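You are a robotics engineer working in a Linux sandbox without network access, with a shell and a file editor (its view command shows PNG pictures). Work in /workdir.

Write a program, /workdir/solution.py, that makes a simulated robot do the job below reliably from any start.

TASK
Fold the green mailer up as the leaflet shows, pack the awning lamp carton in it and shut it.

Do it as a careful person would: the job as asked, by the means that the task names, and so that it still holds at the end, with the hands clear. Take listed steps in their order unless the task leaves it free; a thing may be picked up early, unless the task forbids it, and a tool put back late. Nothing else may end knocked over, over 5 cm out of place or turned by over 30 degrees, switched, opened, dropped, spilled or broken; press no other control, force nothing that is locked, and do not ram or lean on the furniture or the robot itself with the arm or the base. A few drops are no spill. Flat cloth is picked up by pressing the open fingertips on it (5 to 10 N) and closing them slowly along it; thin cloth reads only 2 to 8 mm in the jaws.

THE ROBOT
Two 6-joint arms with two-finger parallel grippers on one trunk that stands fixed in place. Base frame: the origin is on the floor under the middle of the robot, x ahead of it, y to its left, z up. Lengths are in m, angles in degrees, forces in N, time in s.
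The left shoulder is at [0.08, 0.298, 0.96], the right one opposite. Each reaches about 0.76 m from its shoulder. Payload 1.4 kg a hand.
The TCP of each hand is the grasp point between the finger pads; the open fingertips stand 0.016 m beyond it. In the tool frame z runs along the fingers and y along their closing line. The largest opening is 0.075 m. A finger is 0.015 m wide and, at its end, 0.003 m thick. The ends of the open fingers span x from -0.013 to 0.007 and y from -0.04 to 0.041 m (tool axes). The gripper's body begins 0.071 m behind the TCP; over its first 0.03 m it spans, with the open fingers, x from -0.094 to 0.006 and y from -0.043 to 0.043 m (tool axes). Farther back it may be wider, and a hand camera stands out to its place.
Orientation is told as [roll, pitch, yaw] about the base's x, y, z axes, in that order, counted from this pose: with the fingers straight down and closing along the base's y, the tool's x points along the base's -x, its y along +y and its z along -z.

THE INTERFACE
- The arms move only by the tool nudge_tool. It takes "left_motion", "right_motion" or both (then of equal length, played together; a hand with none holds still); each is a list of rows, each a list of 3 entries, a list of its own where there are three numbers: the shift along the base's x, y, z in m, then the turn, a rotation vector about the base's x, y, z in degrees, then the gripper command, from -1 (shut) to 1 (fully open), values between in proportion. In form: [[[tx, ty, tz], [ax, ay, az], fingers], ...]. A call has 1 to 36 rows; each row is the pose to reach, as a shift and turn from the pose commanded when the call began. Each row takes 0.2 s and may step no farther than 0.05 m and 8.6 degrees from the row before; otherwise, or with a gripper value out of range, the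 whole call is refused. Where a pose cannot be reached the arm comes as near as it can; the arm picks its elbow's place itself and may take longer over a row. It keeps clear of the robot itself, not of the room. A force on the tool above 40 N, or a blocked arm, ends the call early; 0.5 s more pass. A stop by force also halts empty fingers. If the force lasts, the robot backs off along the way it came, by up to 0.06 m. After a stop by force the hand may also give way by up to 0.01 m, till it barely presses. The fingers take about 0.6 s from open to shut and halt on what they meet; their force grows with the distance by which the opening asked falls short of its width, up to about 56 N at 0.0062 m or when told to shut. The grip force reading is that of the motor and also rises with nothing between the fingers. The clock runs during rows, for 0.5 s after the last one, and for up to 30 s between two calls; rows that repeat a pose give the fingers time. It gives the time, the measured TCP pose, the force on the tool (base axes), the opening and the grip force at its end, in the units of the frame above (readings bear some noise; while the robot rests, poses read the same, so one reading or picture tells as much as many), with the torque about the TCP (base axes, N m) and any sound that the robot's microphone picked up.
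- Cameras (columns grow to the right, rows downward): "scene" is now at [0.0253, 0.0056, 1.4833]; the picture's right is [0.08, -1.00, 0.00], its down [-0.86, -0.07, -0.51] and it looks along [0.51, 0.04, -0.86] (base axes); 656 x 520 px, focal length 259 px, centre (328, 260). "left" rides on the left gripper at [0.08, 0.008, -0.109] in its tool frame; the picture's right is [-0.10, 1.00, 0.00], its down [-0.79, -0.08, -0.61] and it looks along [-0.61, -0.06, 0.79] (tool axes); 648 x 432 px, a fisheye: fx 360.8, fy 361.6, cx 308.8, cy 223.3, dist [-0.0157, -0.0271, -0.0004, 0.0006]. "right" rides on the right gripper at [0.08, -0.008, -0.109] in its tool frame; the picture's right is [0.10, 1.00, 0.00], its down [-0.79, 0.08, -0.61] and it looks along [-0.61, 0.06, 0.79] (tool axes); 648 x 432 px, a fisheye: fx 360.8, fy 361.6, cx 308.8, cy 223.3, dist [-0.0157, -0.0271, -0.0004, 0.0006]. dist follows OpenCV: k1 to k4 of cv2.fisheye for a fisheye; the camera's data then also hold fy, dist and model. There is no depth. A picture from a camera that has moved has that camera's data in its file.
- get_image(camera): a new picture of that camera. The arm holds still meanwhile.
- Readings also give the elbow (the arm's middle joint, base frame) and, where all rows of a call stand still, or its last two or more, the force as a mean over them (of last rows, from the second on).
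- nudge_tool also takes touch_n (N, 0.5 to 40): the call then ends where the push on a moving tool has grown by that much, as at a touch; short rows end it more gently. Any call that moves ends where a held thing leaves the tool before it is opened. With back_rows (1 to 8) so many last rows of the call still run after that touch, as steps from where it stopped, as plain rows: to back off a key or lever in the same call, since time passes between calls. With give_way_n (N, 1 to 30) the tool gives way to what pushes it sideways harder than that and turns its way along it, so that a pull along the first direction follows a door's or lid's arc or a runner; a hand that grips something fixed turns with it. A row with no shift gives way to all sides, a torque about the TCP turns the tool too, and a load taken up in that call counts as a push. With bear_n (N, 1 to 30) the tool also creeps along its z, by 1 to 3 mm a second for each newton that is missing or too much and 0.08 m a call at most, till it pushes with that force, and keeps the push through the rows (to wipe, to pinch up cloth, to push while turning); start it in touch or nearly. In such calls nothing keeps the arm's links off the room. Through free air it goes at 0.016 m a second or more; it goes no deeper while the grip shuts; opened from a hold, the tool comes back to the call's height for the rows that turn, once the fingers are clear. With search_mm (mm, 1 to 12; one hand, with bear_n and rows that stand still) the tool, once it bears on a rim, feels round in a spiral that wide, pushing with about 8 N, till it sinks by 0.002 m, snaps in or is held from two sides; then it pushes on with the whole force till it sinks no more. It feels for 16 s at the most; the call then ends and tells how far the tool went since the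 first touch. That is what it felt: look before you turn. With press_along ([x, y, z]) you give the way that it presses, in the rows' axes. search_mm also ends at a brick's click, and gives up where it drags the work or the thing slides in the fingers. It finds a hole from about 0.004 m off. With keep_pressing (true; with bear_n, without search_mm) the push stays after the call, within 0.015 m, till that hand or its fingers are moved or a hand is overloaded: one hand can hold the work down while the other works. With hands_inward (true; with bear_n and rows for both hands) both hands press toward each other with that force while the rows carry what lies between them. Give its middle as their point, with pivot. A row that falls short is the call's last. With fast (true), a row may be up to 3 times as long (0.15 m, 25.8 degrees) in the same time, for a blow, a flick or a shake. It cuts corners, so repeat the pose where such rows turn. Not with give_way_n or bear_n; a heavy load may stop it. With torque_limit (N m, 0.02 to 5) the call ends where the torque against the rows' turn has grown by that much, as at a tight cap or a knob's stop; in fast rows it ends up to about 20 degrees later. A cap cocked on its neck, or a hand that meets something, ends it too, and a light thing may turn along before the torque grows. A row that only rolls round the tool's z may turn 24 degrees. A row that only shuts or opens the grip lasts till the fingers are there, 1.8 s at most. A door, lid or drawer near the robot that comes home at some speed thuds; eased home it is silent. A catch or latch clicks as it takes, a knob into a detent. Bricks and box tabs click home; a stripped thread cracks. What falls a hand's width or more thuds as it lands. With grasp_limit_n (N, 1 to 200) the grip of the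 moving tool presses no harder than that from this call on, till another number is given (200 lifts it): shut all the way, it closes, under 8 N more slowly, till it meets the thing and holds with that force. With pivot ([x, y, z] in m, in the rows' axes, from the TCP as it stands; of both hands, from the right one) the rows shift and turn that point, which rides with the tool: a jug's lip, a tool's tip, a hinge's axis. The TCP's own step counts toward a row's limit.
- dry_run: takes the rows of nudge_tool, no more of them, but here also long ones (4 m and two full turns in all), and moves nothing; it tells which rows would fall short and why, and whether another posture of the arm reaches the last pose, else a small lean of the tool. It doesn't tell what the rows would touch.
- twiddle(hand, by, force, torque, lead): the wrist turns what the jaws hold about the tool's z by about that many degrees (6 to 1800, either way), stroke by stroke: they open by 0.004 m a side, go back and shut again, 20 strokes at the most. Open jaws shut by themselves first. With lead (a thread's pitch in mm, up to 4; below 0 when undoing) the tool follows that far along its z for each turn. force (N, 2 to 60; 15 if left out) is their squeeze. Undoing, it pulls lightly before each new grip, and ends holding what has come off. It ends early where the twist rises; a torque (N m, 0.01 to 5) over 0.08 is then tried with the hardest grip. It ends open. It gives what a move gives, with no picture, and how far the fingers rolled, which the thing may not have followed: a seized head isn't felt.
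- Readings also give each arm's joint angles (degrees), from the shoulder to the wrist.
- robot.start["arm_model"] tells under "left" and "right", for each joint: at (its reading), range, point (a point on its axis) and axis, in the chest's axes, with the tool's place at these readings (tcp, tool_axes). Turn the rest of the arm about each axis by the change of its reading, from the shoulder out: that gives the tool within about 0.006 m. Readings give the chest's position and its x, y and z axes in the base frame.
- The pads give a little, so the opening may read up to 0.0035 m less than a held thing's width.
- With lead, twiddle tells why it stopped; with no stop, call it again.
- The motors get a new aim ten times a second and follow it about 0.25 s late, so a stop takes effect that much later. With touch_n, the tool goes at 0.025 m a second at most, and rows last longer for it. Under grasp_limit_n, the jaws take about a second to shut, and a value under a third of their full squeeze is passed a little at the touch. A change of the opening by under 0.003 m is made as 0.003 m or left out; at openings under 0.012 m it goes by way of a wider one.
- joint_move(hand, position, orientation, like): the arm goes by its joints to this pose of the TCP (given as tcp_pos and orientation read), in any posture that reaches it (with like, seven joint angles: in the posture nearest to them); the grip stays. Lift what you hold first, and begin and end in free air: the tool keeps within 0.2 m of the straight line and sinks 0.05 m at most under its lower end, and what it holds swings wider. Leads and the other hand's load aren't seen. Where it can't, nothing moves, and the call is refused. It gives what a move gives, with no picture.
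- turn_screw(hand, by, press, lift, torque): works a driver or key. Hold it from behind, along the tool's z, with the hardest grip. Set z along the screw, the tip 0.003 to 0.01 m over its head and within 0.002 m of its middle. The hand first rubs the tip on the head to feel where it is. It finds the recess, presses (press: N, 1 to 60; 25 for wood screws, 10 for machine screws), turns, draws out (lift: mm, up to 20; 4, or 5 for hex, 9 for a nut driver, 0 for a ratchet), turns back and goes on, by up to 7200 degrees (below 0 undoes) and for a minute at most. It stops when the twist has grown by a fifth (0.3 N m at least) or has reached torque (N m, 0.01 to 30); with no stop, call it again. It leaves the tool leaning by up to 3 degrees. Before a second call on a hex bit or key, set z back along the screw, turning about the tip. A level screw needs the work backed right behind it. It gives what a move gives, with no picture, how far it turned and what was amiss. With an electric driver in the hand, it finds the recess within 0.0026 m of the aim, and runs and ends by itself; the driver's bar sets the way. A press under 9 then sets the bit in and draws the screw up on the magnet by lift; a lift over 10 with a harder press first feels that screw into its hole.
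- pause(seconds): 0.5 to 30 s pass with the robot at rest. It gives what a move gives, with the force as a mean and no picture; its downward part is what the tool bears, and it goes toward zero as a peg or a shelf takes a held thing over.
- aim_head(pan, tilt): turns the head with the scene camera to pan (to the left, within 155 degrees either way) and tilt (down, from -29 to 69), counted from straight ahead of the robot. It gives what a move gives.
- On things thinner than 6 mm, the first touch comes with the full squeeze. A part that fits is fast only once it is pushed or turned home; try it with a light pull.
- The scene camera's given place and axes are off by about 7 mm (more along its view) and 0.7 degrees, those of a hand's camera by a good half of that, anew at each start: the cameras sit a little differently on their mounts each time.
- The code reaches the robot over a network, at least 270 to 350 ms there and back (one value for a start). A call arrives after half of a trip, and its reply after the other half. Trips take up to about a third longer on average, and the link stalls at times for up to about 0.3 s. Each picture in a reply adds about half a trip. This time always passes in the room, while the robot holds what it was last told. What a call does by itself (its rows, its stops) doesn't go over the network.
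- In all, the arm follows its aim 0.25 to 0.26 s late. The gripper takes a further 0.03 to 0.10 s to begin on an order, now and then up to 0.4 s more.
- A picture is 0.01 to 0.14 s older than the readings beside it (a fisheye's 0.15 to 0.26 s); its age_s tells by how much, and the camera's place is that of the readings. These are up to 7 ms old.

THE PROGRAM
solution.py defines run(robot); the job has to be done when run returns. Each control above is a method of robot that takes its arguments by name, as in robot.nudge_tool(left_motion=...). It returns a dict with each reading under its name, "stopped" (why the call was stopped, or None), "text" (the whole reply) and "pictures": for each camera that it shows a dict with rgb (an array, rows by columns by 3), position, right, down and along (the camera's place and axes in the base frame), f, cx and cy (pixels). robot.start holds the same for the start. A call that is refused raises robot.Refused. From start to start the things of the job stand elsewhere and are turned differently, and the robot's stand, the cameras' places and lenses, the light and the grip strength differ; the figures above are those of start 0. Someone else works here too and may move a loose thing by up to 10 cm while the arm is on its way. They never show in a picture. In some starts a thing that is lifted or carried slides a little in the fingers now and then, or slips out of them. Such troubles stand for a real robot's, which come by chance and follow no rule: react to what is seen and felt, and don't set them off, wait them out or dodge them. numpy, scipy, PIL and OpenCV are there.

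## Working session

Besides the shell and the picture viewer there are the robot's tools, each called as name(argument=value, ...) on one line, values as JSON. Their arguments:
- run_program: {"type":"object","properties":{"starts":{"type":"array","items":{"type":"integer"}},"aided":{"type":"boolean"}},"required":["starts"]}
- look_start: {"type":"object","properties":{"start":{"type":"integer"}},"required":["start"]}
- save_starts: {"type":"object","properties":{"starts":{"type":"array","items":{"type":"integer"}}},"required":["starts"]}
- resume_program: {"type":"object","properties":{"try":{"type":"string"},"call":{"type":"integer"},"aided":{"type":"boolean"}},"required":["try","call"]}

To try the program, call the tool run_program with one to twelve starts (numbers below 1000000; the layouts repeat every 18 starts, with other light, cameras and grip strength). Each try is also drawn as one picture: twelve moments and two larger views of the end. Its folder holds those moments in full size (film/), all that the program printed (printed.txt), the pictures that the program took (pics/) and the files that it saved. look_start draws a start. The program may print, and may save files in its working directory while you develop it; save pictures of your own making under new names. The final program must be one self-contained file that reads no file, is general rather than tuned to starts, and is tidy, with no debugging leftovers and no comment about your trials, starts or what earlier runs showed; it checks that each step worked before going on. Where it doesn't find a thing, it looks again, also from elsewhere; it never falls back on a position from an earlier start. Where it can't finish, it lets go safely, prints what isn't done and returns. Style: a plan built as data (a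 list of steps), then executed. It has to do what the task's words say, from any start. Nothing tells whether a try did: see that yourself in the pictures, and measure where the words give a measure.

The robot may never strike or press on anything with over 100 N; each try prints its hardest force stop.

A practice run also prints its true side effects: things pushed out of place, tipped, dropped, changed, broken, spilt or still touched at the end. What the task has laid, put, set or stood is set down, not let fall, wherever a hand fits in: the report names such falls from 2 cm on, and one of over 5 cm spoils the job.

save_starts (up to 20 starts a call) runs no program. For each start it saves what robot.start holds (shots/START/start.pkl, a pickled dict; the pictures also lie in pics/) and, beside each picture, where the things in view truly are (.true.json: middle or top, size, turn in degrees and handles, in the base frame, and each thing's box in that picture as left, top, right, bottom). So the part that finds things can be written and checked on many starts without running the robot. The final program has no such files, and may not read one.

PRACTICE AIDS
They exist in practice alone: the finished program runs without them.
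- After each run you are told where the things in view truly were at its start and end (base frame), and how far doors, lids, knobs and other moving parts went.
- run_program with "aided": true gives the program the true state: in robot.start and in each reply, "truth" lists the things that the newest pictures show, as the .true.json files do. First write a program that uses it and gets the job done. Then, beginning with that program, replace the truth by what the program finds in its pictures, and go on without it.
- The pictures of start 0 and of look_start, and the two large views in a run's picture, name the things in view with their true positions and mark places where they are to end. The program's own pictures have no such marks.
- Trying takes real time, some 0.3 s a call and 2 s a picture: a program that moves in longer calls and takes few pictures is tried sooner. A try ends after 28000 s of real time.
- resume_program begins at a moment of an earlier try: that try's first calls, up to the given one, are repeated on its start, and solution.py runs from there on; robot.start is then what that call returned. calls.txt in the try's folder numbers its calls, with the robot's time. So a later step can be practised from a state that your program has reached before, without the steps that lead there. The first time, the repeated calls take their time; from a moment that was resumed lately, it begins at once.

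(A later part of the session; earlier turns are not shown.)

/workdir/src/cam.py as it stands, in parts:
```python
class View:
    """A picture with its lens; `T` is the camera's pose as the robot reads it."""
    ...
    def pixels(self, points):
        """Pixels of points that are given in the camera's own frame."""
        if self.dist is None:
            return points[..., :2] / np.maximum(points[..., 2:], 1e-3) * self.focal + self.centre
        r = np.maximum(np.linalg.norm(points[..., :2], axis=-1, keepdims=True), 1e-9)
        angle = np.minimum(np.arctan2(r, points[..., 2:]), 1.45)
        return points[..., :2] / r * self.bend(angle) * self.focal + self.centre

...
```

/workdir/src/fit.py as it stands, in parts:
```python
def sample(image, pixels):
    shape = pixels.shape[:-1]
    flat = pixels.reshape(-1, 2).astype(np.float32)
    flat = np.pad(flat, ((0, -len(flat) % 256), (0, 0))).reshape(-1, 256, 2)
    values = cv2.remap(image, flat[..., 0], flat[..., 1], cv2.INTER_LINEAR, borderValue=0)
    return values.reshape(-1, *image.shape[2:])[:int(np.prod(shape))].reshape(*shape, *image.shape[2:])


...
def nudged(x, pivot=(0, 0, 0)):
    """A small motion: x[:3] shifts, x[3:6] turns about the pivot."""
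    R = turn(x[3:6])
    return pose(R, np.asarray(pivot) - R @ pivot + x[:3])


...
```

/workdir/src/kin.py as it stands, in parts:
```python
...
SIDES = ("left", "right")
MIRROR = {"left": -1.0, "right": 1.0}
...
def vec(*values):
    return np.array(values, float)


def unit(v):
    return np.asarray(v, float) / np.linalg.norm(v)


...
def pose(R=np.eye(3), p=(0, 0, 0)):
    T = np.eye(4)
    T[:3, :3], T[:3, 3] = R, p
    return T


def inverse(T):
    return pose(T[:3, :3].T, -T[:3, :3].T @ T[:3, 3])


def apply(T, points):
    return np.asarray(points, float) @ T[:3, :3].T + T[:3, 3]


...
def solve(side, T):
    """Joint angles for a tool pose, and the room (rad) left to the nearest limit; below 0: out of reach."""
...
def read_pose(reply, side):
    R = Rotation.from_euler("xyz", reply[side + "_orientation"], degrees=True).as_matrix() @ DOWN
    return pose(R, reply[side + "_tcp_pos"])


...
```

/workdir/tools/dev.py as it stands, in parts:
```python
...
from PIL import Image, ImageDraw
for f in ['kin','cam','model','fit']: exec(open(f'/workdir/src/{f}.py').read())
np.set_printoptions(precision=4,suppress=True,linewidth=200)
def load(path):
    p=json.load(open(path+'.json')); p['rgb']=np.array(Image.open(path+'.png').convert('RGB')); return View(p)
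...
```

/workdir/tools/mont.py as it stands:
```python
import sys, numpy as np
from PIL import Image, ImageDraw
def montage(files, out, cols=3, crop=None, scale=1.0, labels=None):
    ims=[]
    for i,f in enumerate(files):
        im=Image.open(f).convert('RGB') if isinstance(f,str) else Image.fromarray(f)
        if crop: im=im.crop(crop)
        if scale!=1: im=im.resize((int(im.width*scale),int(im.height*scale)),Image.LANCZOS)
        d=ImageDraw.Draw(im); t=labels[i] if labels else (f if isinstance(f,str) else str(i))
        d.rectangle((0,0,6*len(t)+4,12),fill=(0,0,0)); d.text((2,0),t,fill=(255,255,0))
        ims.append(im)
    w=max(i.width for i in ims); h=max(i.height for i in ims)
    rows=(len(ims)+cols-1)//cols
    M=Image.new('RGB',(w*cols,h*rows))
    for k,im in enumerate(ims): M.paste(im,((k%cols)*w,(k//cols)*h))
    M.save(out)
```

run_program(starts=[4,7,11], aided=true)

```text
start 4: the program ran to its end; ended at 22 s after 18 calls; force stops 0; side effects: spare mailer is still touched; picture: runs/004_start4/film.png
truly, at the start (base frame, m): green mailer middle [0.422, 0.079, 0.741], turned -110.0 degrees; awning lamp carton middle [0.738, -0.245, 0.756], turned -81.0 degrees; green mailer inside top [0.426, 0.078, 0.743], turned -110.0 degrees; green mailer front wall middle [0.33, 0.112, 0.741], turned to 0.0 degrees (shut 90.0, open 0.0); green mailer left front ear middle [0.376, 0.239, 0.741], turned to -0.0 degrees (shut 90.0, open 0.0); green mailer right front ear middle [0.286, -0.016, 0.741], turned to -0.0 degrees (shut 90.0, open 0.0); green mailer left outer wall middle [0.469, 0.211, 0.741], turned to 0.0 degrees (shut 90.0, open 0.0); green mailer right outer wall middle [0.376, -0.053, 0.741], turned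 to 0.0 degrees (shut 90.0, open 0.0); green mailer left wall top middle [0.481, 0.244, 0.741], turned to 0.0 degrees (shut 90.0, open 0.0); green mailer back wall middle [0.515, 0.046, 0.741], turned to -0.0 degrees (shut 90.0, open 0.0); green mailer right wall top middle [0.364, -0.086, 0.741], turned to 0.0 degrees (shut 90.0, open 0.0); green mailer left inner wall middle [0.492, 0.276, 0.741], turned to 0.0 degrees (shut 90.0, open 0.0); green mailer left back ear middle [0.559, 0.174, 0.741], turned to 0.0 degrees (shut 90.0, open 0.0); green mailer right inner wall middle [0.352, -0.118, 0.741], turned to 0.0 degrees (shut 90.0, open 0.0); green mailer right back ear middle [0.468, -0.08, 0.741], turned to 0.0 degrees (shut 90.0, open 0.0); green mailer lid middle [0.606, 0.014, 0.741], turned to -0.0 degrees (shut 90.0, open 0.0)
truly, at the end (base frame, m): green mailer middle [0.423, 0.079, 0.741], turned -110.0 degrees; awning lamp carton middle [0.738, -0.245, 0.756], turned -81.0 degrees; green mailer inside top [0.426, 0.078, 0.743], turned -110.0 degrees; green mailer right wall top middle [0.364, -0.085, 0.742], turned to -0.0 degrees (shut 90.0, open 0.0); green mailer right outer wall middle [0.376, -0.053, 0.742], turned to 0.0 degrees (shut 90.0, open 0.0); green mailer right inner wall middle [0.352, -0.118, 0.742], turned to -0.0 degrees (shut 90.0, open 0.0); green mailer left outer wall middle [0.469, 0.211, 0.742], turned to 0.0 degrees (shut 90.0, open 0.0); green mailer front wall middle [0.33, 0.112, 0.742], turned to 0.0 degrees (shut 90.0, open 0.0); green mailer back wall middle [0.515, 0.046, 0.742], turned to 0.0 degrees (shut 90.0, open 0.0); green mailer right back ear middle [0.469, -0.08, 0.742], turned to 0.0 degrees (shut 90.0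, open 0.0); green mailer right front ear middle [0.286, -0.015, 0.742], turned to 0.0 degrees (shut 90.0, open 0.0); green mailer left wall top middle [0.481, 0.244, 0.742], turned to -0.0 degrees (shut 90.0, open 0.0); green mailer left front ear middle [0.377, 0.239, 0.742], turned to 0.0 degrees (shut 90.0, open 0.0); green mailer left back ear middle [0.559, 0.174, 0.742], turned to 0.0 degrees (shut 90.0, open 0.0); green mailer left inner wall middle [0.493, 0.276, 0.742], turned to -0.0 degrees (shut 90.0, open 0.0); green mailer lid middle [0.606, 0.014, 0.742], turned to -0.0 degrees (shut 90.0, open 0.0)
truly, parts that move: green mailer front wall turns from 90 (shut) to 0 (open) degrees: 0 at the start, 0 to 0 on the way, 0 at the end; green mailer left front ear turns from 90 (shut) to 0 (open) degrees: -0 at the start, -0 to -0 on the way, 0 at the end; green mailer right front ear turns from 90 (shut) to 0 (open) degrees: -0 at the start, -0 to -0 on the way, 0 at the end; green mailer left outer wall turns from 90 (shut) to 0 (open) degrees: 0 at the start, 0 to 0 on the way, 0 at the end; green mailer right outer wall turns from 90 (shut) to 0 (open) degrees: 0 at the start, 0 to 0 on the way, 0 at the end; green mailer left wall top turns from 90 (shut) to 0 (open) degrees: 0 at the start, 0 to 0 on the way, -0 at the end; green mailer back wall turns from 90 (shut) to 0 (open) degrees: -0 at the start, -0 to -0 on the way, 0 at the end; green mailer right wall top turns from 90 (shut) to 0 (open) degrees: 0 at the start, 0 to 0 on the way, -0 at the end
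locate left 174 0.53 [ 1.6  1.9 -3.7  4.   1.8 -5.4] tip moved [-1.6 -1.1  5.1]
locate right 254 0.48 [-0.  -3.3  2.  -0.5  1.3  0.9] tip moved [ 4.8 -0.6  7.8]
[4] hover t=3.3 box [0.422 0.079] -110 (0, 0.741) l[-42  -1 107] F[ 1 -8 -1] r[229  -5 107] F[1 1 2] {}
locate left 168 0.56 [ 2.   1.4 -3.1  4.6  2.1 -5.1] tip moved [-2.9 -4.   2.4]
locate right 230 0.54 [ 0.2 -3.5  2.5 -0.7  1.2  1. ] tip moved [ 0.2 -2.6 -0.6]
[7] low t=7.0 box [0.422 0.079] -110 (0, 0.741) l[-45  -6  31] F[0 1 1] r[231  -4  41] F[-1  0  2] {}
[8] down t=9.9 box [0.422 0.079] -110 (0, 0.741) l[-43  -3   5] F[-2 -3 14] r[230  -4  22] F[ 4 -2 18] {}
locate right 200 0.55 [-0.1 -3.6  2.8 -1.   1.2  0.9] tip moved [ 1.5  0.7 -0.2]
A [ 0.2668 -0.0038  0.0084]
[10] (0.245, 0, -0.008) t=12.2 box [0.422 0.079] -110 (0, 0.741) l[-43  -3   5] F[-2 -4 15] r[229  -3  19] F[ 9 -1 20] {}
   A [ 0.2651 -0.0043  0.009 ]
[11] (0.228, 0, -0.006) t=13.6 box [0.422 0.079] -110 (0, 0.741) l[-43  -3   5] F[-2 -4 16] r[228  -3  17] F[12 -1 19] {}
   A [ 0.2643 -0.0044  0.0092]
[12] (0.226, 0, 0.004) t=14.9 box [0.422 0.079] -110 (0, 0.741) l[-43  -3   5] F[-3 -5 15] r[227  -3  18] F[9 2 9] {}
   A [ 0.2641 -0.0041  0.0099]
[13] (0.224, 0, 0.012) t=16.2 box [0.423 0.079] -110 (0, 0.741) l[-43  -4   5] F[-3 -4 16] r[205  -4  22] F[ 4 -1 -1] {}
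   A [ 0.2414 -0.004   0.0124]
[14] (0.22, 0, 0.022) t=17.4 box [0.423 0.079] -110 (0, 0.741) l[-43  -4   5] F[-3 -4 16] r[194   0  30] F[ 1  0 -3] {}
   A [ 0.2296 -0.0002  0.0184]
[15] (0.21, 0, 0.035) t=18.8 box [0.423 0.079] -110 (0, 0.741) l[-43  -4   5] F[-2 -4 15] r[180   2  41] F[ 0 -1 -3] {}
   A [0.2156 0.0021 0.0291]
[16] (0.19, 0, 0.045) t=20.4 box [0.423 0.079] -110 (0, 0.741) l[-43  -4   5] F[-1 -4 15] r[156   4  58] F[ 4 -4  1] {}
   A [0.1908 0.0041 0.0458]
real 99.63053822517395

start 7: the program ran to its end; ended at 37 s after 20 calls; force stops 0; side effects: none; picture: runs/004_start7/film.png
truly, at the start (base frame, m): green mailer middle [0.347, 0.2, 0.741], turned -88.0 degrees; awning lamp carton middle [0.774, -0.127, 0.756], turned -43.0 degrees; green mailer inside top [0.351, 0.2, 0.743], turned -88.0 degrees; green mailer front wall middle [0.249, 0.196, 0.741], turned to 0.0 degrees (shut 90.0, open 0.0); green mailer right inner wall middle [0.356, -0.009, 0.741], turned to 0.0 degrees (shut 90.0, open 0.0); green mailer right front ear middle [0.256, 0.061, 0.741], turned to -0.0 degrees (shut 90.0, open 0.0); green mailer right wall top middle [0.355, 0.025, 0.741], turned to 0.0 degrees (shut 90.0, open 0.0); green mailer left outer wall middle [0.341, 0.34, 0.741], turned to 0.0 degrees (shut 90.0, open 0.0); green mailer left front ear middle [0.245, 0.33, 0.741], turned to -0.0 degrees (shut 90.0, open 0.0); green mailer back wall middle [0.445, 0.204, 0.741], turned to -0.0 degrees (shut 90.0, open 0.0); green mailer right outer wall middle [0.353, 0.06, 0.741], turned to 0.0 degrees (shut 90.0, open 0.0); green mailer left wall top middle [0.34, 0.375, 0.741], turned to 0.0 degrees (shut 90.0, open 0.0); green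 mailer left back ear middle [0.438, 0.339, 0.741], turned to 0.0 degrees (shut 90.0, open 0.0); green mailer left inner wall middle [0.338, 0.409, 0.741], turned to 0.0 degrees (shut 90.0, open 0.0); green mailer right back ear middle [0.449, 0.069, 0.741], turned to 0.0 degrees (shut 90.0, open 0.0); green mailer lid middle [0.541, 0.208, 0.741], turned to -0.0 degrees (shut 90.0, open 0.0)
truly, at the end (base frame, m): green mailer middle [0.347, 0.2, 0.741], turned -88.0 degrees; awning lamp carton middle [0.774, -0.127, 0.756], turned -43.0 degrees; green mailer inside top [0.351, 0.2, 0.743], turned -88.0 degrees; green mailer left outer wall middle [0.341, 0.34, 0.741], turned to 0.0 degrees (shut 90.0, open 0.0); green mailer left front ear middle [0.245, 0.33, 0.741], turned to -0.0 degrees (shut 90.0, open 0.0); green mailer front wall middle [0.249, 0.196, 0.741], turned to 0.0 degrees (shut 90.0, open 0.0); green mailer left wall top middle [0.34, 0.375, 0.741], turned to 0.0 degrees (shut 90.0, open 0.0); green mailer left inner wall middle [0.338, 0.409, 0.741], turned to 0.0 degrees (shut 90.0, open 0.0); green mailer left back ear middle [0.438, 0.339, 0.741], turned to 0.0 degrees (shut 90.0, open 0.0); green mailer back wall middle [0.445, 0.204, 0.741], turned to -0.0 degrees (shut 90.0, open 0.0); green mailer right outer wall middle [0.353, 0.06, 0.741], turned to 0.0 degrees (shut 90.0, open 0.0); green mailer right front ear middle [0.256, 0.061, 0.741], turned to -0.0 degrees (shut 90.0, open 0.0); green mailer left lid wing middle [0.538, 0.329, 0.741], turned to 0.0 degrees (shut 90.0, open 0.0); green mailer lid middle [0.541, 0.208, 0.741], turned to -0.0 degrees (shut 90.0, open 0.0); green mailer right back ear middle [0.449, 0.069, 0.741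], turned to 0.0 degrees (shut 90.0, open 0.0); green mailer right wall top middle [0.355, 0.025, 0.741], turned to 0.0 degrees (shut 90.0, open 0.0)
truly, parts that move: green mailer front wall turns from 90 (shut) to 0 (open) degrees: 0 at the start, 0 to 0 on the way, 0 at the end; green mailer right inner wall turns from 90 (shut) to 0 (open) degrees: 0 at the start, 0 to 0 on the way, 0 at the end; green mailer right front ear turns from 90 (shut) to 0 (open) degrees: -0 at the start, -0 to -0 on the way, -0 at the end; green mailer right wall top turns from 90 (shut) to 0 (open) degrees: 0 at the start, 0 to 0 on the way, 0 at the end; green mailer left outer wall turns from 90 (shut) to 0 (open) degrees: 0 at the start, 0 to 0 on the way, 0 at the end; green mailer left front ear turns from 90 (shut) to 0 (open) degrees: -0 at the start, -0 to -0 on the way, -0 at the end; green mailer back wall turns from 90 (shut) to 0 (open) degrees: -0 at the start, -0 to -0 on the way, -0 at the end; green mailer right outer wall turns from 90 (shut) to 0 (open) degrees: 0 at the start, 0 to 0 on the way, 0 at the end
locate left 168 0.31 [-2.2  0.6 -1.   2.9 -2.1  3.5] tip moved [ 1.5 -9.5  5.8]
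locate left 206 0.46 [-1.9 -0.4 -0.4  2.5 -2.8  4. ] tip moved [-4.2  0.2  2.4]
locate left 210 0.51 [-0.7 -0.2 -0.8  2.  -3.4  4.7] tip moved [-7.3  6.4 -1.3]
locate left 122 0.55 [-2.  -0.3 -0.6  2.7 -1.6  4.6] tip moved [13.9 -3.   2.2]
locate left 161 0.41 [-1.1  0.3  0.8  0.8 -3.5  4.4] tip moved [-11.    2.8 -10.3]
locate left 204 0.44 [-1.1 -0.6  0.7  1.3 -2.8  4.8] tip moved [2.  0.2 6.3]
locate left 223 0.45 [-0.  -0.2 -0.4  1.5 -2.2  5.7] tip moved [-2.2  6.   2.4]
locate left 162 0.37 [-0.3 -0.5 -0.5  1.6 -2.3  5.9] tip moved [2.  0.7 2.3]
locate left 173 0.56 [-0.7 -0.4 -0.9  1.9 -3.   5.5] tip moved [-0.2  0.9  1. ]
Traceback (most recent call last):
  File "solution.py", line 454, in run
    try: main(H)
         ~~~~^^^
  File "solution.py", line 473, in main
    if abs(H.box[0,3]-0.422)>0.01: return calib(H)
                                          ~~~~~^^^
  File "solution.py", line 470, in calib
    H.go({s:T},step=0.03,ang=6,hold=1); H.locate(s,k==0); k+=1
    ~~~~^^^^^^^^^^^^^^^^^^^^^^^^^^^^^^
  File "solution.py", line 431, in go
    for k in range(0,N,36): r=self.play({s:Q[k:k+36] for s,Q in qs.items()},grips,**kw)
                              ~~~~~~~~~^^^^^^^^^^^^^^^^^^^^^^^^^^^^^^^^^^^^^^^^^^^^^^^^
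  File "solution.py", line 409, in play
    r=self.robot.nudge_tool(**args,**kw); self.last=r; self.note(r); self.mark()
Refused: row 1 steps farther than a row can; nothing moved

real 105.1180055141449

start 11: the program ran to its end; ended at 16 s after 8 calls; force stops 0; side effects: none; picture: runs/004_start11/film.png
truly, at the start (base frame, m): green mailer middle [0.288, 0.057, 0.741], turned -103.0 degrees; awning lamp carton middle [0.482, -0.116, 0.759], turned -83.0 degrees; green mailer inside top [0.291, 0.056, 0.743], turned -103.0 degrees; green mailer left outer wall middle [0.319, 0.194, 0.742], turned to -0.0 degrees (shut 90.0, open 0.0); green mailer left wall top middle [0.327, 0.228, 0.742], turned to -0.0 degrees (shut 90.0, open 0.0); green mailer left inner wall middle [0.335, 0.261, 0.742], turned to -0.0 degrees (shut 90.0, open 0.0); green mailer left back ear middle [0.412, 0.167, 0.741], turned to 0.0 degrees (shut 90.0, open 0.0); green mailer left front ear middle [0.224, 0.211, 0.742], turned to -0.0 degrees (shut 90.0, open 0.0); green mailer back wall middle [0.383, 0.035, 0.741], turned to -0.0 degrees (shut 90.0, open 0.0); green mailer left lid wing middle [0.506, 0.131, 0.741], turned to 0.0 degrees (shut 90.0, open 0.0); green mailer front wall middle [0.192, 0.08, 0.742], turned to 0.0 degrees (shut 90.0, open 0.0); green mailer lid middle [0.477, 0.013, 0.741], turned to -0.0 degrees (shut 90.0, open 0.0); green mailer right outer wall middle [0.256, -0.079, 0.741], turned to 0.0 degrees (shut 90.0, open 0.0); green mailer right back ear middle [0.351, -0.096, 0.741], turned to 0.0 degrees (shut 90.0, open 0.0); green mailer tuck flap middle [0.567, -0.008, 0.741], turned to 0.0 degrees (shut 90.0, open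 0.0); green mailer right front ear middle [0.163, -0.052, 0.741], turned to 0.0 degrees (shut 90.0, open 0.0)
truly, at the end (base frame, m): green mailer middle [0.288, 0.057, 0.741], turned -103.0 degrees; awning lamp carton middle [0.482, -0.116, 0.759], turned -83.0 degrees; green mailer inside top [0.291, 0.056, 0.743], turned -103.0 degrees; green mailer left back ear middle [0.412, 0.167, 0.741], turned to 0.0 degrees (shut 90.0, open 0.0); green mailer left outer wall middle [0.319, 0.194, 0.742], turned to -0.0 degrees (shut 90.0, open 0.0); green mailer left wall top middle [0.327, 0.228, 0.742], turned to -0.0 degrees (shut 90.0, open 0.0); green mailer left inner wall middle [0.335, 0.261, 0.742], turned to -0.0 degrees (shut 90.0, open 0.0); green mailer back wall middle [0.383, 0.035, 0.741], turned to -0.0 degrees (shut 90.0, open 0.0); green mailer left lid wing middle [0.506, 0.131, 0.741], turned to 0.0 degrees (shut 90.0, open 0.0); green mailer left front ear middle [0.224, 0.211, 0.742], turned to -0.0 degrees (shut 90.0, open 0.0); green mailer lid middle [0.477, 0.013, 0.741], turned to -0.0 degrees (shut 90.0, open 0.0); green mailer front wall middle [0.192, 0.08, 0.742], turned to 0.0 degrees (shut 90.0, open 0.0); green mailer right back ear middle [0.351, -0.096, 0.741], turned to 0.0 degrees (shut 90.0, open 0.0); green mailer tuck flap middle [0.567, -0.008, 0.741], turned to 0.0 degrees (shut 90.0, open 0.0); green mailer right outer wall middle [0.256, -0.079, 0.741], turned to 0.0 degrees (shut 90.0, open 0.0); green mailer right lid wing middle [0.451, -0.104, 0.741], turned to -0.0 degrees (shut 90.0, open 0.0)
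truly, parts that move: green mailer left outer wall turns from 90 (shut) to 0 (open) degrees: -0 at the start, -0 to -0 on the way, -0 at the end; green mailer left wall top turns from 90 (shut) to 0 (open) degrees: -0 at the start, -0 to -0 on the way, -0 at the end; green mailer left inner wall turns from 90 (shut) to 0 (open) degrees: -0 at the start, -0 to -0 on the way, -0 at the end; green mailer left back ear turns from 90 (shut) to 0 (open) degrees: 0 at the start, 0 to 0 on the way, 0 at the end; green mailer left front ear turns from 90 (shut) to 0 (open) degrees: -0 at the start, -0 to -0 on the way, -0 at the end; green mailer back wall turns from 90 (shut) to 0 (open) degrees: -0 at the start, -0 to -0 on the way, -0 at the end; green mailer left lid wing turns from 90 (shut) to 0 (open) degrees: 0 at the start, 0 to 0 on the way, 0 at the end; green mailer front wall turns from 90 (shut) to 0 (open) degrees: 0 at the start, 0 to 0 on the way, 0 at the end
locate left 198 0.43 [-1.4 -4.4  4.  -3.5  1.1 -0.5] tip moved [10.  -5.1  5.9]
locate left 167 0.54 [-0.8 -4.2  4.9 -4.6  0.8 -0.6] tip moved [-3.7  2.1 -5.4]
locate left 133 0.54 [-0.9 -4.2  4.8 -4.7  1.9  0.3] tip moved [4.1 0.1 1.4]
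Traceback (most recent call last):
  File "solution.py", line 454, in run
    try: main(H)
         ~~~~^^^
  File "solution.py", line 473, in main
    if abs(H.box[0,3]-0.422)>0.01: return calib(H)
                                          ~~~~~^^^
  File "solution.py", line 470, in calib
    H.go({s:T},step=0.03,ang=6,hold=1); H.locate(s,k==0); k+=1
    ~~~~^^^^^^^^^^^^^^^^^^^^^^^^^^^^^^
  File "solution.py", line 431, in go
    for k in range(0,N,36): r=self.play({s:Q[k:k+36] for s,Q in qs.items()},grips,**kw)
                              ~~~~~~~~~^^^^^^^^^^^^^^^^^^^^^^^^^^^^^^^^^^^^^^^^^^^^^^^^
  File "solution.py", line 409, in play
    r=self.robot.nudge_tool(**args,**kw); self.last=r; self.note(r); self.mark()
Refused: row 1 steps farther than a row can; nothing moved

real 43.527923583984375
```

```bash
cd /workdir; ls -l --time-style=full-iso runs/00[4-6]*/{log.pkl,solution.py}; cat runs/004*/printed.txt
```

```text
-rw-r--r-- 1 agent agent 2560018 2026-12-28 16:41:32.640067997 +0000 runs/004_start11/log.pkl
-rw-r--r-- 1 agent agent   24149 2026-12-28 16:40:48.205819675 +0000 runs/004_start11/solution.py
-rw-r--r-- 1 agent agent 7181996 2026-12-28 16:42:26.282408489 +0000 runs/004_start4/log.pkl
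-rw-r--r-- 1 agent agent   24149 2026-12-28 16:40:45.335078982 +0000 runs/004_start4/solution.py
-rw-r--r-- 1 agent agent 7661894 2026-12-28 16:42:34.394408831 +0000 runs/004_start7/log.pkl
-rw-r--r-- 1 agent agent   24149 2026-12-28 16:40:48.290715676 +0000 runs/004_start7/solution.py
locate left 198 0.43 [-1.4 -4.4  4.  -3.5  1.1 -0.5] tip moved [10.  -5.1  5.9]
locate left 167 0.54 [-0.8 -4.2  4.9 -4.6  0.8 -0.6] tip moved [-3.7  2.1 -5.4]
locate left 133 0.54 [-0.9 -4.2  4.8 -4.7  1.9  0.3] tip moved [4.1 0.1 1.4]
Traceback (most recent call last):
  File "solution.py", line 454, in run
    try: main(H)
         ~~~~^^^
  File "solution.py", line 473, in main
    if abs(H.box[0,3]-0.422)>0.01: return calib(H)
                                          ~~~~~^^^
  File "solution.py", line 470, in calib
    H.go({s:T},step=0.03,ang=6,hold=1); H.locate(s,k==0); k+=1
    ~~~~^^^^^^^^^^^^^^^^^^^^^^^^^^^^^^
  File "solution.py", line 431, in go
    for k in range(0,N,36): r=self.play({s:Q[k:k+36] for s,Q in qs.items()},grips,**kw)
                              ~~~~~~~~~^^^^^^^^^^^^^^^^^^^^^^^^^^^^^^^^^^^^^^^^^^^^^^^^
  File "solution.py", line 409, in play
    r=self.robot.nudge_tool(**args,**kw); self.last=r; self.note(r); self.mark()
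Refused: row 1 steps farther than a row can; nothing moved

real 43.527923583984375
locate left 174 0.53 [ 1.6  1.9 -3.7  4.   1.8 -5.4] tip moved [-1.6 -1.1  5.1]
locate right 254 0.48 [-0.  -3.3  2.  -0.5  1.3  0.9] tip moved [ 4.8 -0.6  7.8]
[4] hover t=3.3 box [0.422 0.079] -110 (0, 0.741) l[-42  -1 107] F[ 1 -8 -1] r[229  -5 107] F[1 1 2] {}
locate left 168 0.56 [ 2.   1.4 -3.1  4.6  2.1 -5.1] tip moved [-2.9 -4.   2.4]
locate right 230 0.54 [ 0.2 -3.5  2.5 -0.7  1.2  1. ] tip moved [ 0.2 -2.6 -0.6]
[7] low t=7.0 box [0.422 0.079] -110 (0, 0.741) l[-45  -6  31] F[0 1 1] r[231  -4  41] F[-1  0  2] {}
[8] down t=9.9 box [0.422 0.079] -110 (0, 0.741) l[-43  -3   5] F[-2 -3 14] r[230  -4  22] F[ 4 -2 18] {}
locate right 200 0.55 [-0.1 -3.6  2.8 -1.   1.2  0.9] tip moved [ 1.5  0.7 -0.2]
A [ 0.2668 -0.0038  0.0084]
[10] (0.245, 0, -0.008) t=12.2 box [0.422 0.079] -110 (0, 0.741) l[-43  -3   5] F[-2 -4 15] r[229  -3  19] F[ 9 -1 20] {}
   A [ 0.2651 -0.0043  0.009 ]
[11] (0.228, 0, -0.006) t=13.6 box [0.422 0.079] -110 (0, 0.741) l[-43  -3   5] F[-2 -4 16] r[228  -3  17] F[12 -1 19] {}
   A [ 0.2643 -0.0044  0.0092]
[12] (0.226, 0, 0.004) t=14.9 box [0.422 0.079] -110 (0, 0.741) l[-43  -3   5] F[-3 -5 15] r[227  -3  18] F[9 2 9] {}
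   A [ 0.2641 -0.0041  0.0099]
[13] (0.224, 0, 0.012) t=16.2 box [0.423 0.079] -110 (0, 0.741) l[-43  -4   5] F[-3 -4 16] r[205  -4  22] F[ 4 -1 -1] {}
   A [ 0.2414 -0.004   0.0124]
[14] (0.22, 0, 0.022) t=17.4 box [0.423 0.079] -110 (0, 0.741) l[-43  -4   5] F[-3 -4 16] r[194   0  30] F[ 1  0 -3] {}
   A [ 0.2296 -0.0002  0.0184]
[15] (0.21, 0, 0.035) t=18.8 box [0.423 0.079] -110 (0, 0.741) l[-43  -4   5] F[-2 -4 15] r[180   2  41] F[ 0 -1 -3] {}
   A [0.2156 0.0021 0.0291]
[16] (0.19, 0, 0.045) t=20.4 box [0.423 0.079] -110 (0, 0.741) l[-43  -4   5] F[-1 -4 15] r[156   4  58] F[ 4 -4  1] {}
   A [0.1908 0.0041 0.0458]
real 99.63053822517395
locate left 168 0.31 [-2.2  0.6 -1.   2.9 -2.1  3.5] tip moved [ 1.5 -9.5  5.8]
locate left 206 0.46 [-1.9 -0.4 -0.4  2.5 -2.8  4. ] tip moved [-4.2  0.2  2.4]
locate left 210 0.51 [-0.7 -0.2 -0.8  2.  -3.4  4.7] tip moved [-7.3  6.4 -1.3]
locate left 122 0.55 [-2.  -0.3 -0.6  2.7 -1.6  4.6] tip moved [13.9 -3.   2.2]
locate left 161 0.41 [-1.1  0.3  0.8  0.8 -3.5  4.4] tip moved [-11.    2.8 -10.3]
locate left 204 0.44 [-1.1 -0.6  0.7  1.3 -2.8  4.8] tip moved [2.  0.2 6.3]
locate left 223 0.45 [-0.  -0.2 -0.4  1.5 -2.2  5.7] tip moved [-2.2  6.   2.4]
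locate left 162 0.37 [-0.3 -0.5 -0.5  1.6 -2.3  5.9] tip moved [2.  0.7 2.3]
locate left 173 0.56 [-0.7 -0.4 -0.9  1.9 -3.   5.5] tip moved [-0.2  0.9  1. ]
Traceback (most recent call last):
  File "solution.py", line 454, in run
    try: main(H)
         ~~~~^^^
  File "solution.py", line 473, in main
    if abs(H.box[0,3]-0.422)>0.01: return calib(H)
                                          ~~~~~^^^
  File "solution.py", line 470, in calib
    H.go({s:T},step=0.03,ang=6,hold=1); H.locate(s,k==0); k+=1
    ~~~~^^^^^^^^^^^^^^^^^^^^^^^^^^^^^^
  File "solution.py", line 431, in go
    for k in range(0,N,36): r=self.play({s:Q[k:k+36] for s,Q in qs.items()},grips,**kw)
                              ~~~~~~~~~^^^^^^^^^^^^^^^^^^^^^^^^^^^^^^^^^^^^^^^^^^^^^^^^
  File "solution.py", line 409, in play
    r=self.robot.nudge_tool(**args,**kw); self.last=r; self.note(r); self.mark()
Refused: row 1 steps farther than a row can; nothing moved

real 105.1180055141449
```

```bash
cd /workdir; python3 - <<'E'
exec(open('/workdir/tools/dev.py').read())
L=pickle.load(open('runs/004_start4/log.pkl','rb'))['log']
P=[e for e in L if e['kind']=='pic']
print([(e['cam'],round(e['real'],1)) for e in P]); print([(e['kind'],round(e['real'],1),e['r']['time_s']) for e in L])
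montage([e['pic']['rgb'][::-1,::-1].copy() if e['cam']!='scene' else e['pic']['rgb'][60:492] for e in [P[3],P[5],P[6],P[7]]],'out/m1.png',2)
E
```

```text
[('left', 9.1), ('right', 12.4), ('scene', 14.9), ('left', 21.3), ('right', 24.9), ('right', 36.2), ('right', 96.3), ('scene', 99.6)]
[('move', 6.8, 3.3), ('pic', 9.1, 3.3), ('pic', 12.4, 3.3), ('pic', 14.9, 3.3), ('move', 19.0, 7.0), ('pic', 21.3, 7.0), ('pic', 24.9, 7.0), ('move', 31.9, 9.9), ('pic', 36.2, 9.9), ('move', 47.6, 12.2), ('move', 55.4, 13.6), ('move', 62.2, 14.9), ('move', 71.1, 16.2), ('move', 78.5, 17.4), ('move', 85.4, 18.8), ('move', 92.9, 20.4), ('pic', 96.3, 20.4), ('pic', 99.6, 20.4)]
```

View /workdir/out/m1.png

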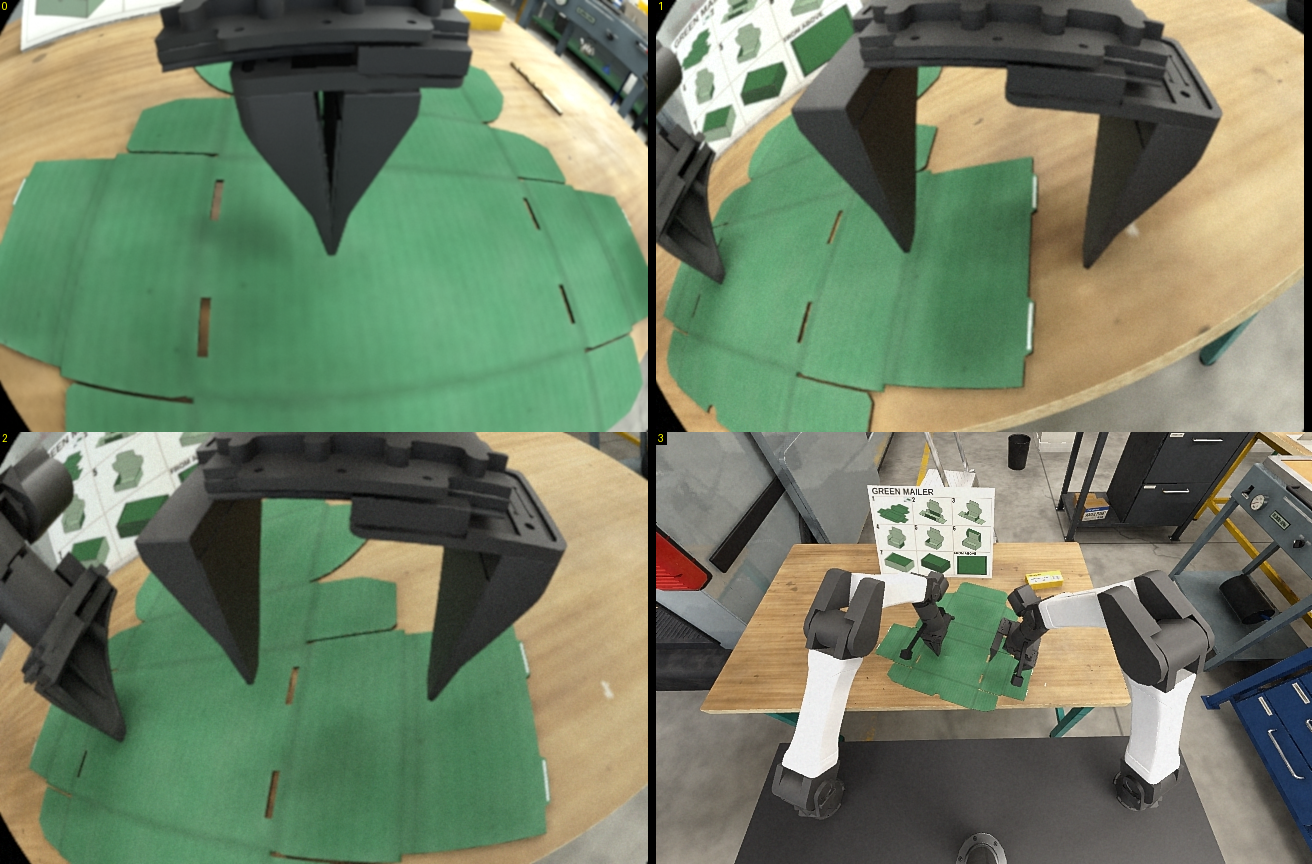

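```bash
cd /workdir; python3 - <<'E'
exec(open('/workdir/tools/dev.py').read())
ims=[]
for i in [0,4,7,11]:
  s=pickle.load(open(f'shots/{i}/start.pkl','rb'))
  for side in SIDES:
    V=View(s['pictures'][side]); M=inverse(read_pose(s,side))@V.T
    print(i,side,M[:3,3],M[:3,:3].T.ravel().round(3),V.focal,V.centre,V.dist)
    for y in (-1,1):
        P=V.pixels(apply(inverse(M),[[0.006,y*0.0375,0.016],[0.006,y*0.0405,0.016],[-0.005,y*0.0375,0.016],[-0.05,y*0.0375,-0.04],[0.008,y*0.0575,-0.063],[0.008,y*0.0375,-0.063]]))
        c=P[0].astype(int); im=V.rgb[c[1]-30:c[1]+70,c[0]-45:c[0]+45]; im=(255*(im/255.)**0.6).astype(np.uint8); im=cv2.resize(im,None,fx=4,fy=4,interpolation=cv2.INTER_CUBIC)
        Q=[tuple(((p-c+[45,30]+0.5)*4).astype(int).tolist()) for p in P]
        for a,b in [(0,1),(0,2),(2,3),(1,4),(0,5)]: cv2.line(im,Q[a],Q[b],(255,0,0),1)
        ims.append(im)
montage(ims,'out/m1.png',4,scale=0.8)
E
```

```text
0 left [ 0.0808  0.0074 -0.1097] [-0.096  0.995  0.    -0.787 -0.076 -0.613 -0.61  -0.059  0.79 ] [360.8 361.6] [308.8 223.3] [-0.0157 -0.0271 -0.0004  0.0006]
0 right [ 0.0809 -0.0083 -0.1098] [ 0.098  0.995 -0.001 -0.787  0.077 -0.613 -0.61   0.061  0.79 ] [360.8 361.6] [308.8 223.3] [-0.0157 -0.0271 -0.0004  0.0006]
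4 left [ 0.0804  0.0084 -0.1097] [-0.097  0.995 -0.002 -0.786 -0.078 -0.613 -0.61  -0.058  0.79 ] [360.8 361.6] [308.8 223.3] [-0.0157 -0.0271 -0.0004  0.0006]
4 right [ 0.0801 -0.0068 -0.1096] [ 0.098  0.995 -0.    -0.786  0.077 -0.613 -0.61   0.06   0.79 ] [360.8 361.6] [308.8 223.3] [-0.0157 -0.0271 -0.0004  0.0006]
7 left [ 0.0795  0.007  -0.1099] [-0.098  0.995 -0.001 -0.787 -0.078 -0.612 -0.61  -0.059  0.791] [360.8 361.6] [308.8 223.3] [-0.0157 -0.0271 -0.0004  0.0006]
7 right [ 0.0799 -0.0088 -0.1097] [ 0.098  0.995 -0.    -0.787  0.078 -0.613 -0.61   0.06   0.79 ] [360.8 361.6] [308.8 223.3] [-0.0157 -0.0271 -0.0004  0.0006]
11 left [ 0.0791  0.0068 -0.1092] [-0.097  0.995 -0.001 -0.786 -0.077 -0.614 -0.611 -0.059  0.79 ] [360.8 361.6] [308.8 223.3] [-0.0157 -0.0271 -0.0004  0.0006]
11 right [ 0.08   -0.0088 -0.1095] [ 0.096  0.995 -0.001 -0.786  0.075 -0.613 -0.61   0.06   0.79 ] [360.8 361.6] [308.8 223.3] [-0.0157 -0.0271 -0.0004  0.0006]
```

View /workdir/out/m1.png

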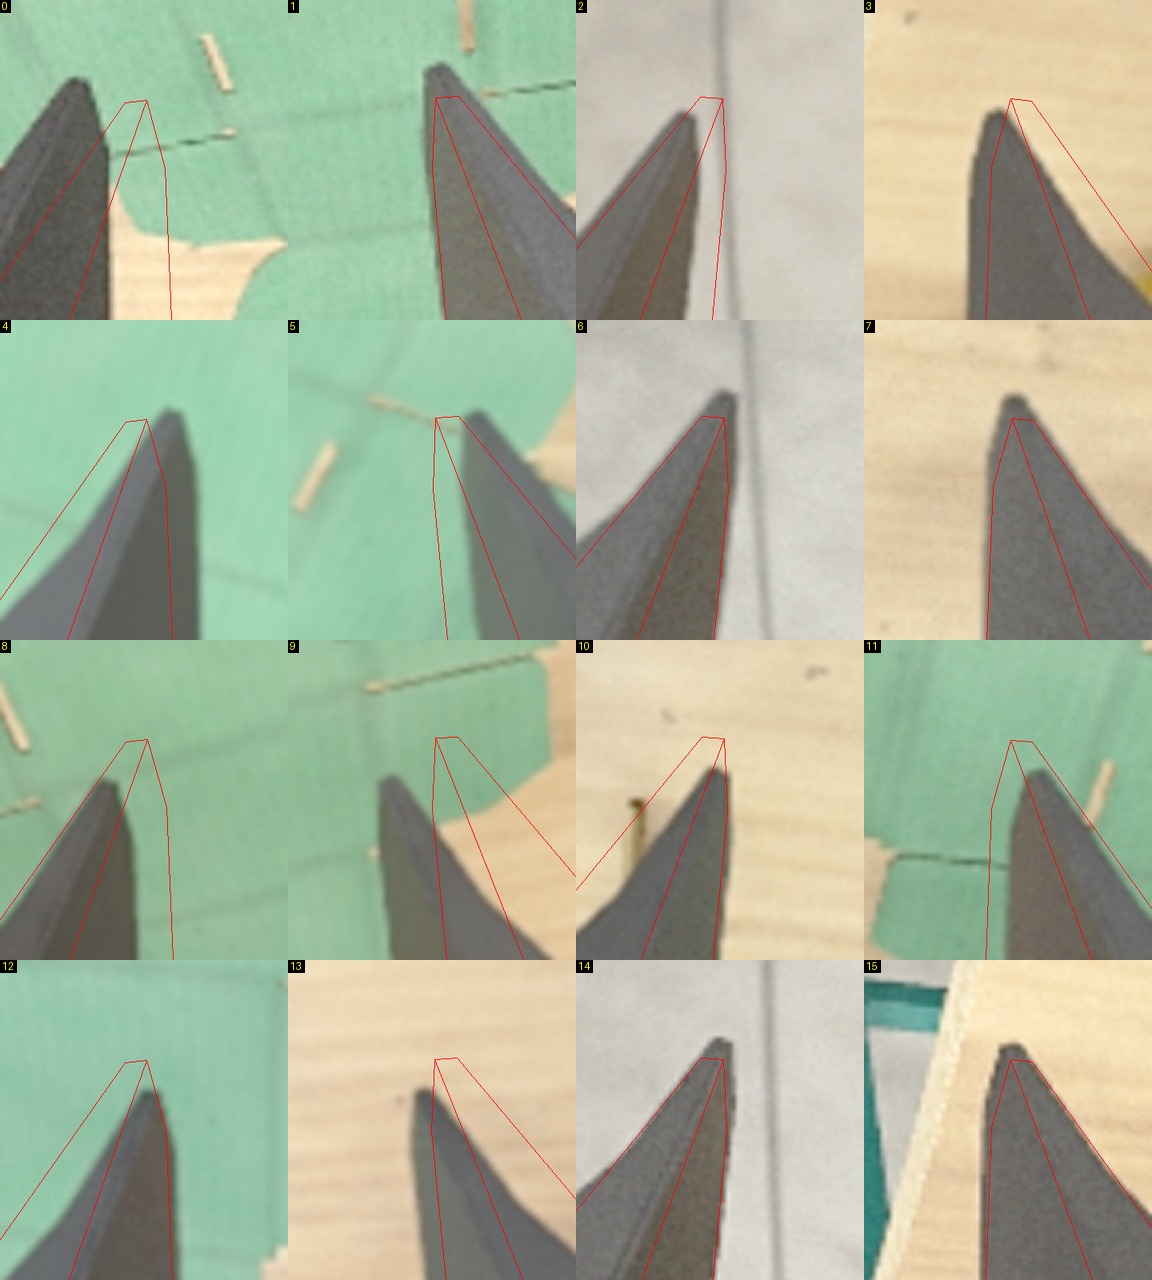

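```bash
cd /workdir; cat > src/mount.py <<'E'


# A finger's outline as its hand's camera sees it: (x, outward from the pad's face, z) in the tool frame.
FINGER_OUTLINE = np.array([(0.006, 0.0185, -0.055), (0.006, 0.0075, -0.012), (0.006, 0.0025, 0.0155), (0.006, 0.0, 0.016),
                           (-0.005, 0.0, 0.016), (-0.043, 0.0, -0.031)])


def nominal_mount(side):
    s = MIRROR[side]
    axes = np.column_stack([(0.0975 * s, 0.995, 0), (-0.7865, 0.077 * s, -0.613), (-0.61, 0.0595 * s, 0.79)])
    return pose(Rotation.from_matrix(axes).as_matrix(), (0.08, -0.0078 * s, -0.1096))


def finger_rim(opening, outline=FINGER_OUTLINE, counts=(10, 12, 4, 5, 20)):
    """Points on both fingers' outlines, with a neighbour farther along each and the side on which the finger lies."""
    starts = np.vstack([np.linspace(a, b, 2 * n + 1)[1::2] for a, b, n in zip(outline, outline[1:], counts)])
    ends = starts + 1e-4 * np.repeat([unit(d) for d in np.diff(outline, axis=0)], counts, axis=0)
    both = [np.vstack([(p + (0, opening / 2, 0)) * (1, s, 1) for s in (1, -1)]) for p in (starts, ends)]
    return both[0], both[1], np.repeat([1, -1], len(starts))


def fit_mount(view, side, opening):
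    """The camera's true pose on its hand, from where it sees the open fingers; also how many edge points agree."""
    light = np.log(cv2.GaussianBlur(view.rgb.astype(np.float32).max(2), (0, 0), 0.8) + 25)
    points, onward, sense = finger_rim(opening)
    sigma = vec(0.004, 0.004, 0.004, 0.007, 0.007, 0.007)

    def project(x, p=points):
        return view.pixels(apply(inverse(nominal_mount(side) @ nudged(x)), p))

    along = project(np.zeros(6), onward) - project(np.zeros(6))
    normal = along[:, ::-1] * (1, -1) * -sense[:, None] / np.linalg.norm(along, axis=1, keepdims=True)
    across = np.arange(-0.012, 0.0121, 0.0015)
    trials = [vec(a, b, c, 0, 0, 0) for a in across for b in across for c in across[::2]]
    at = np.array([project(x) for x in trials])
    x = trials[np.argmax(np.minimum(sample(light, at + 4 * normal) - sample(light, at - 4 * normal), 0.4).sum(1))]
    for reach in (8, 4, 3):
        at, steps = project(x), np.arange(-reach - 1, reach + 1.1, 0.25)
        profile = np.exp(sample(light, at[:, None] + steps[:, None] * normal[:, None]))
        rise = profile[:, 8:] - profile[:, :-8]
        offset, good = steps[4:-4][rise.argmax(1)], rise.max(1) > 10
        J = np.column_stack([np.sum((project(x + 1e-3 * d) - at) * normal, 1) / 1e-3 for d in np.diag(sigma)])
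        step = np.zeros(6)
        for width in (reach, 2, 1, 1):
            weight = good / (1 + ((offset - J @ step) / width) ** 2) ** 2
            step = np.linalg.solve(J.T @ (J * weight[:, None]) + np.eye(6), J.T @ (weight * offset) - x / sigma)
        x = x + step * sigma
    fit_mount.debug = (x, np.where(good, offset - J @ step, np.nan), normal)
    return nominal_mount(side) @ nudged(x), int(np.sum(good & (np.abs(offset - J @ step) < 1)))
E
sed -i "s/'model','fit'\]/'model','fit','mount']/" tools/dev.py
cat > tools/t_mount.py <<'E'
exec(open('/workdir/tools/dev.py').read())
S=[pickle.load(open(f'shots/{i}/start.pkl','rb')) for i in range(18)]
for it in range(4):
  X=[];A=[];b=[];N=[]
  for s in S:
    for side in SIDES:
        V=View(s['pictures'][side]); t=time.time(); M,n=fit_mount(V,side,0.075); t=time.time()-t; x,res,normal=fit_mount.debug
        X.append(x); N.append(n)
        p0=V.pixels(apply(inverse(M),finger_rim(0.075)[0])); J=[]
        free=[(0,1),(1,1),(1,2),(2,1),(2,2),(3,1),(3,2),(4,0),(4,1),(5,1)]
        for i,j in free:
            O=FINGER_OUTLINE.copy(); O[i,j]+=1e-4; J.append(np.sum((V.pixels(apply(inverse(M),finger_rim(0.075,O)[0]))-p0)*normal,1)/1e-4)
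        g=np.isfinite(res)&(abs(np.nan_to_num(res))<3); A.append(np.array(J).T[g]); b.append(res[g])
  X=np.array(X);A=np.vstack(A);b=np.concatenate(b)
  print(N,t,'rms',b.std(),'\nmean',X.mean(0)*1000,'std',X.std(0)*1000)
  d=np.linalg.solve(A.T@A+np.eye(len(free))*3e6,A.T@b)
  for (i,j),v in zip(free,d): FINGER_OUTLINE[i,j]+=v*1.5
  print(FINGER_OUTLINE.round(4).tolist())
print(X[8:10]*1000)
E
python3 tools/t_mount.py
```

```text
[73, 67, 72, 72, 67, 69, 75, 71, 69, 73, 71, 69, 71, 71, 70, 71, 69, 67, 72, 68, 72, 70, 71, 74, 70, 74, 72, 74, 72, 72, 73, 73, 76, 67, 73, 72] 0.27106595039367676 rms 0.9009569765105044 
mean [1.36   0.5223 1.5022 5.1464 1.2299 0.3106] std [2.2    2.3208 5.4225 1.3385 1.1521 3.6083]
[[0.006, 0.0244, -0.055], [0.006, 0.0071, -0.0097], [0.006, 0.0025, 0.016], [0.006, -0.0003, 0.0149], [-0.0074, -0.0002, 0.016], [-0.043, 0.0011, -0.031]]
[92, 92, 90, 92, 91, 92, 93, 92, 94, 90, 90, 91, 94, 90, 92, 93, 91, 84, 92, 88, 95, 93, 93, 96, 93, 97, 93, 93, 91, 93, 94, 93, 96, 90, 94, 91] 0.3283348083496094 rms 0.5879444034303227 
mean [1.3302 0.6101 1.2803 5.3571 1.4251 0.4446] std [2.1759 2.3558 5.4095 2.3586 1.6355 3.8203]
[[0.006, 0.0251, -0.055], [0.006, 0.0072, -0.011], [0.006, 0.0026, 0.016], [0.006, -0.0004, 0.0147], [-0.0075, 0.0002, 0.016], [-0.043, 0.0006, -0.031]]
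[97, 101, 94, 99, 99, 99, 99, 97, 98, 98, 99, 99, 100, 99, 99, 95, 98, 96, 98, 98, 99, 97, 99, 96, 98, 99, 96, 94, 97, 101, 98, 99, 100, 100, 96, 100] 0.265578031539917 rms 0.4383914927291433 
mean [1.2286 0.6373 1.228  5.3047 2.1071 0.5906] std [2.2009 2.3797 5.4484 3.7045 2.3235 4.0702]
[[0.006, 0.025, -0.055], [0.006, 0.0073, -0.0111], [0.006, 0.0025, 0.0159], [0.006, -0.0004, 0.0147], [-0.0076, 0.0001, 0.016], [-0.043, 0.0009, -0.031]]
[97, 100, 94, 100, 98, 100, 96, 93, 98, 97, 100, 101, 101, 100, 98, 99, 100, 97, 96, 96, 100, 99, 101, 100, 98, 101, 98, 96, 99, 99, 99, 98, 99, 96, 98, 100] 0.25002193450927734 rms 0.4356610288949889 
mean [1.2311 0.6372 1.1953 5.096  2.095  0.5523] std [2.22   2.3754 5.4364 3.5162 2.4648 4.0422]
[[0.006, 0.025, -0.055], [0.006, 0.0073, -0.0111], [0.006, 0.0025, 0.0159], [0.006, -0.0004, 0.0147], [-0.0076, 0.0002, 0.016], [-0.043, 0.0008, -0.031]]
[[-2.8229  2.3553 -1.9762  7.1825 -2.6189 -4.549 ]
 [ 0.4534  5.169  -4.9772  4.7239  3.0735 -2.081 ]]
```

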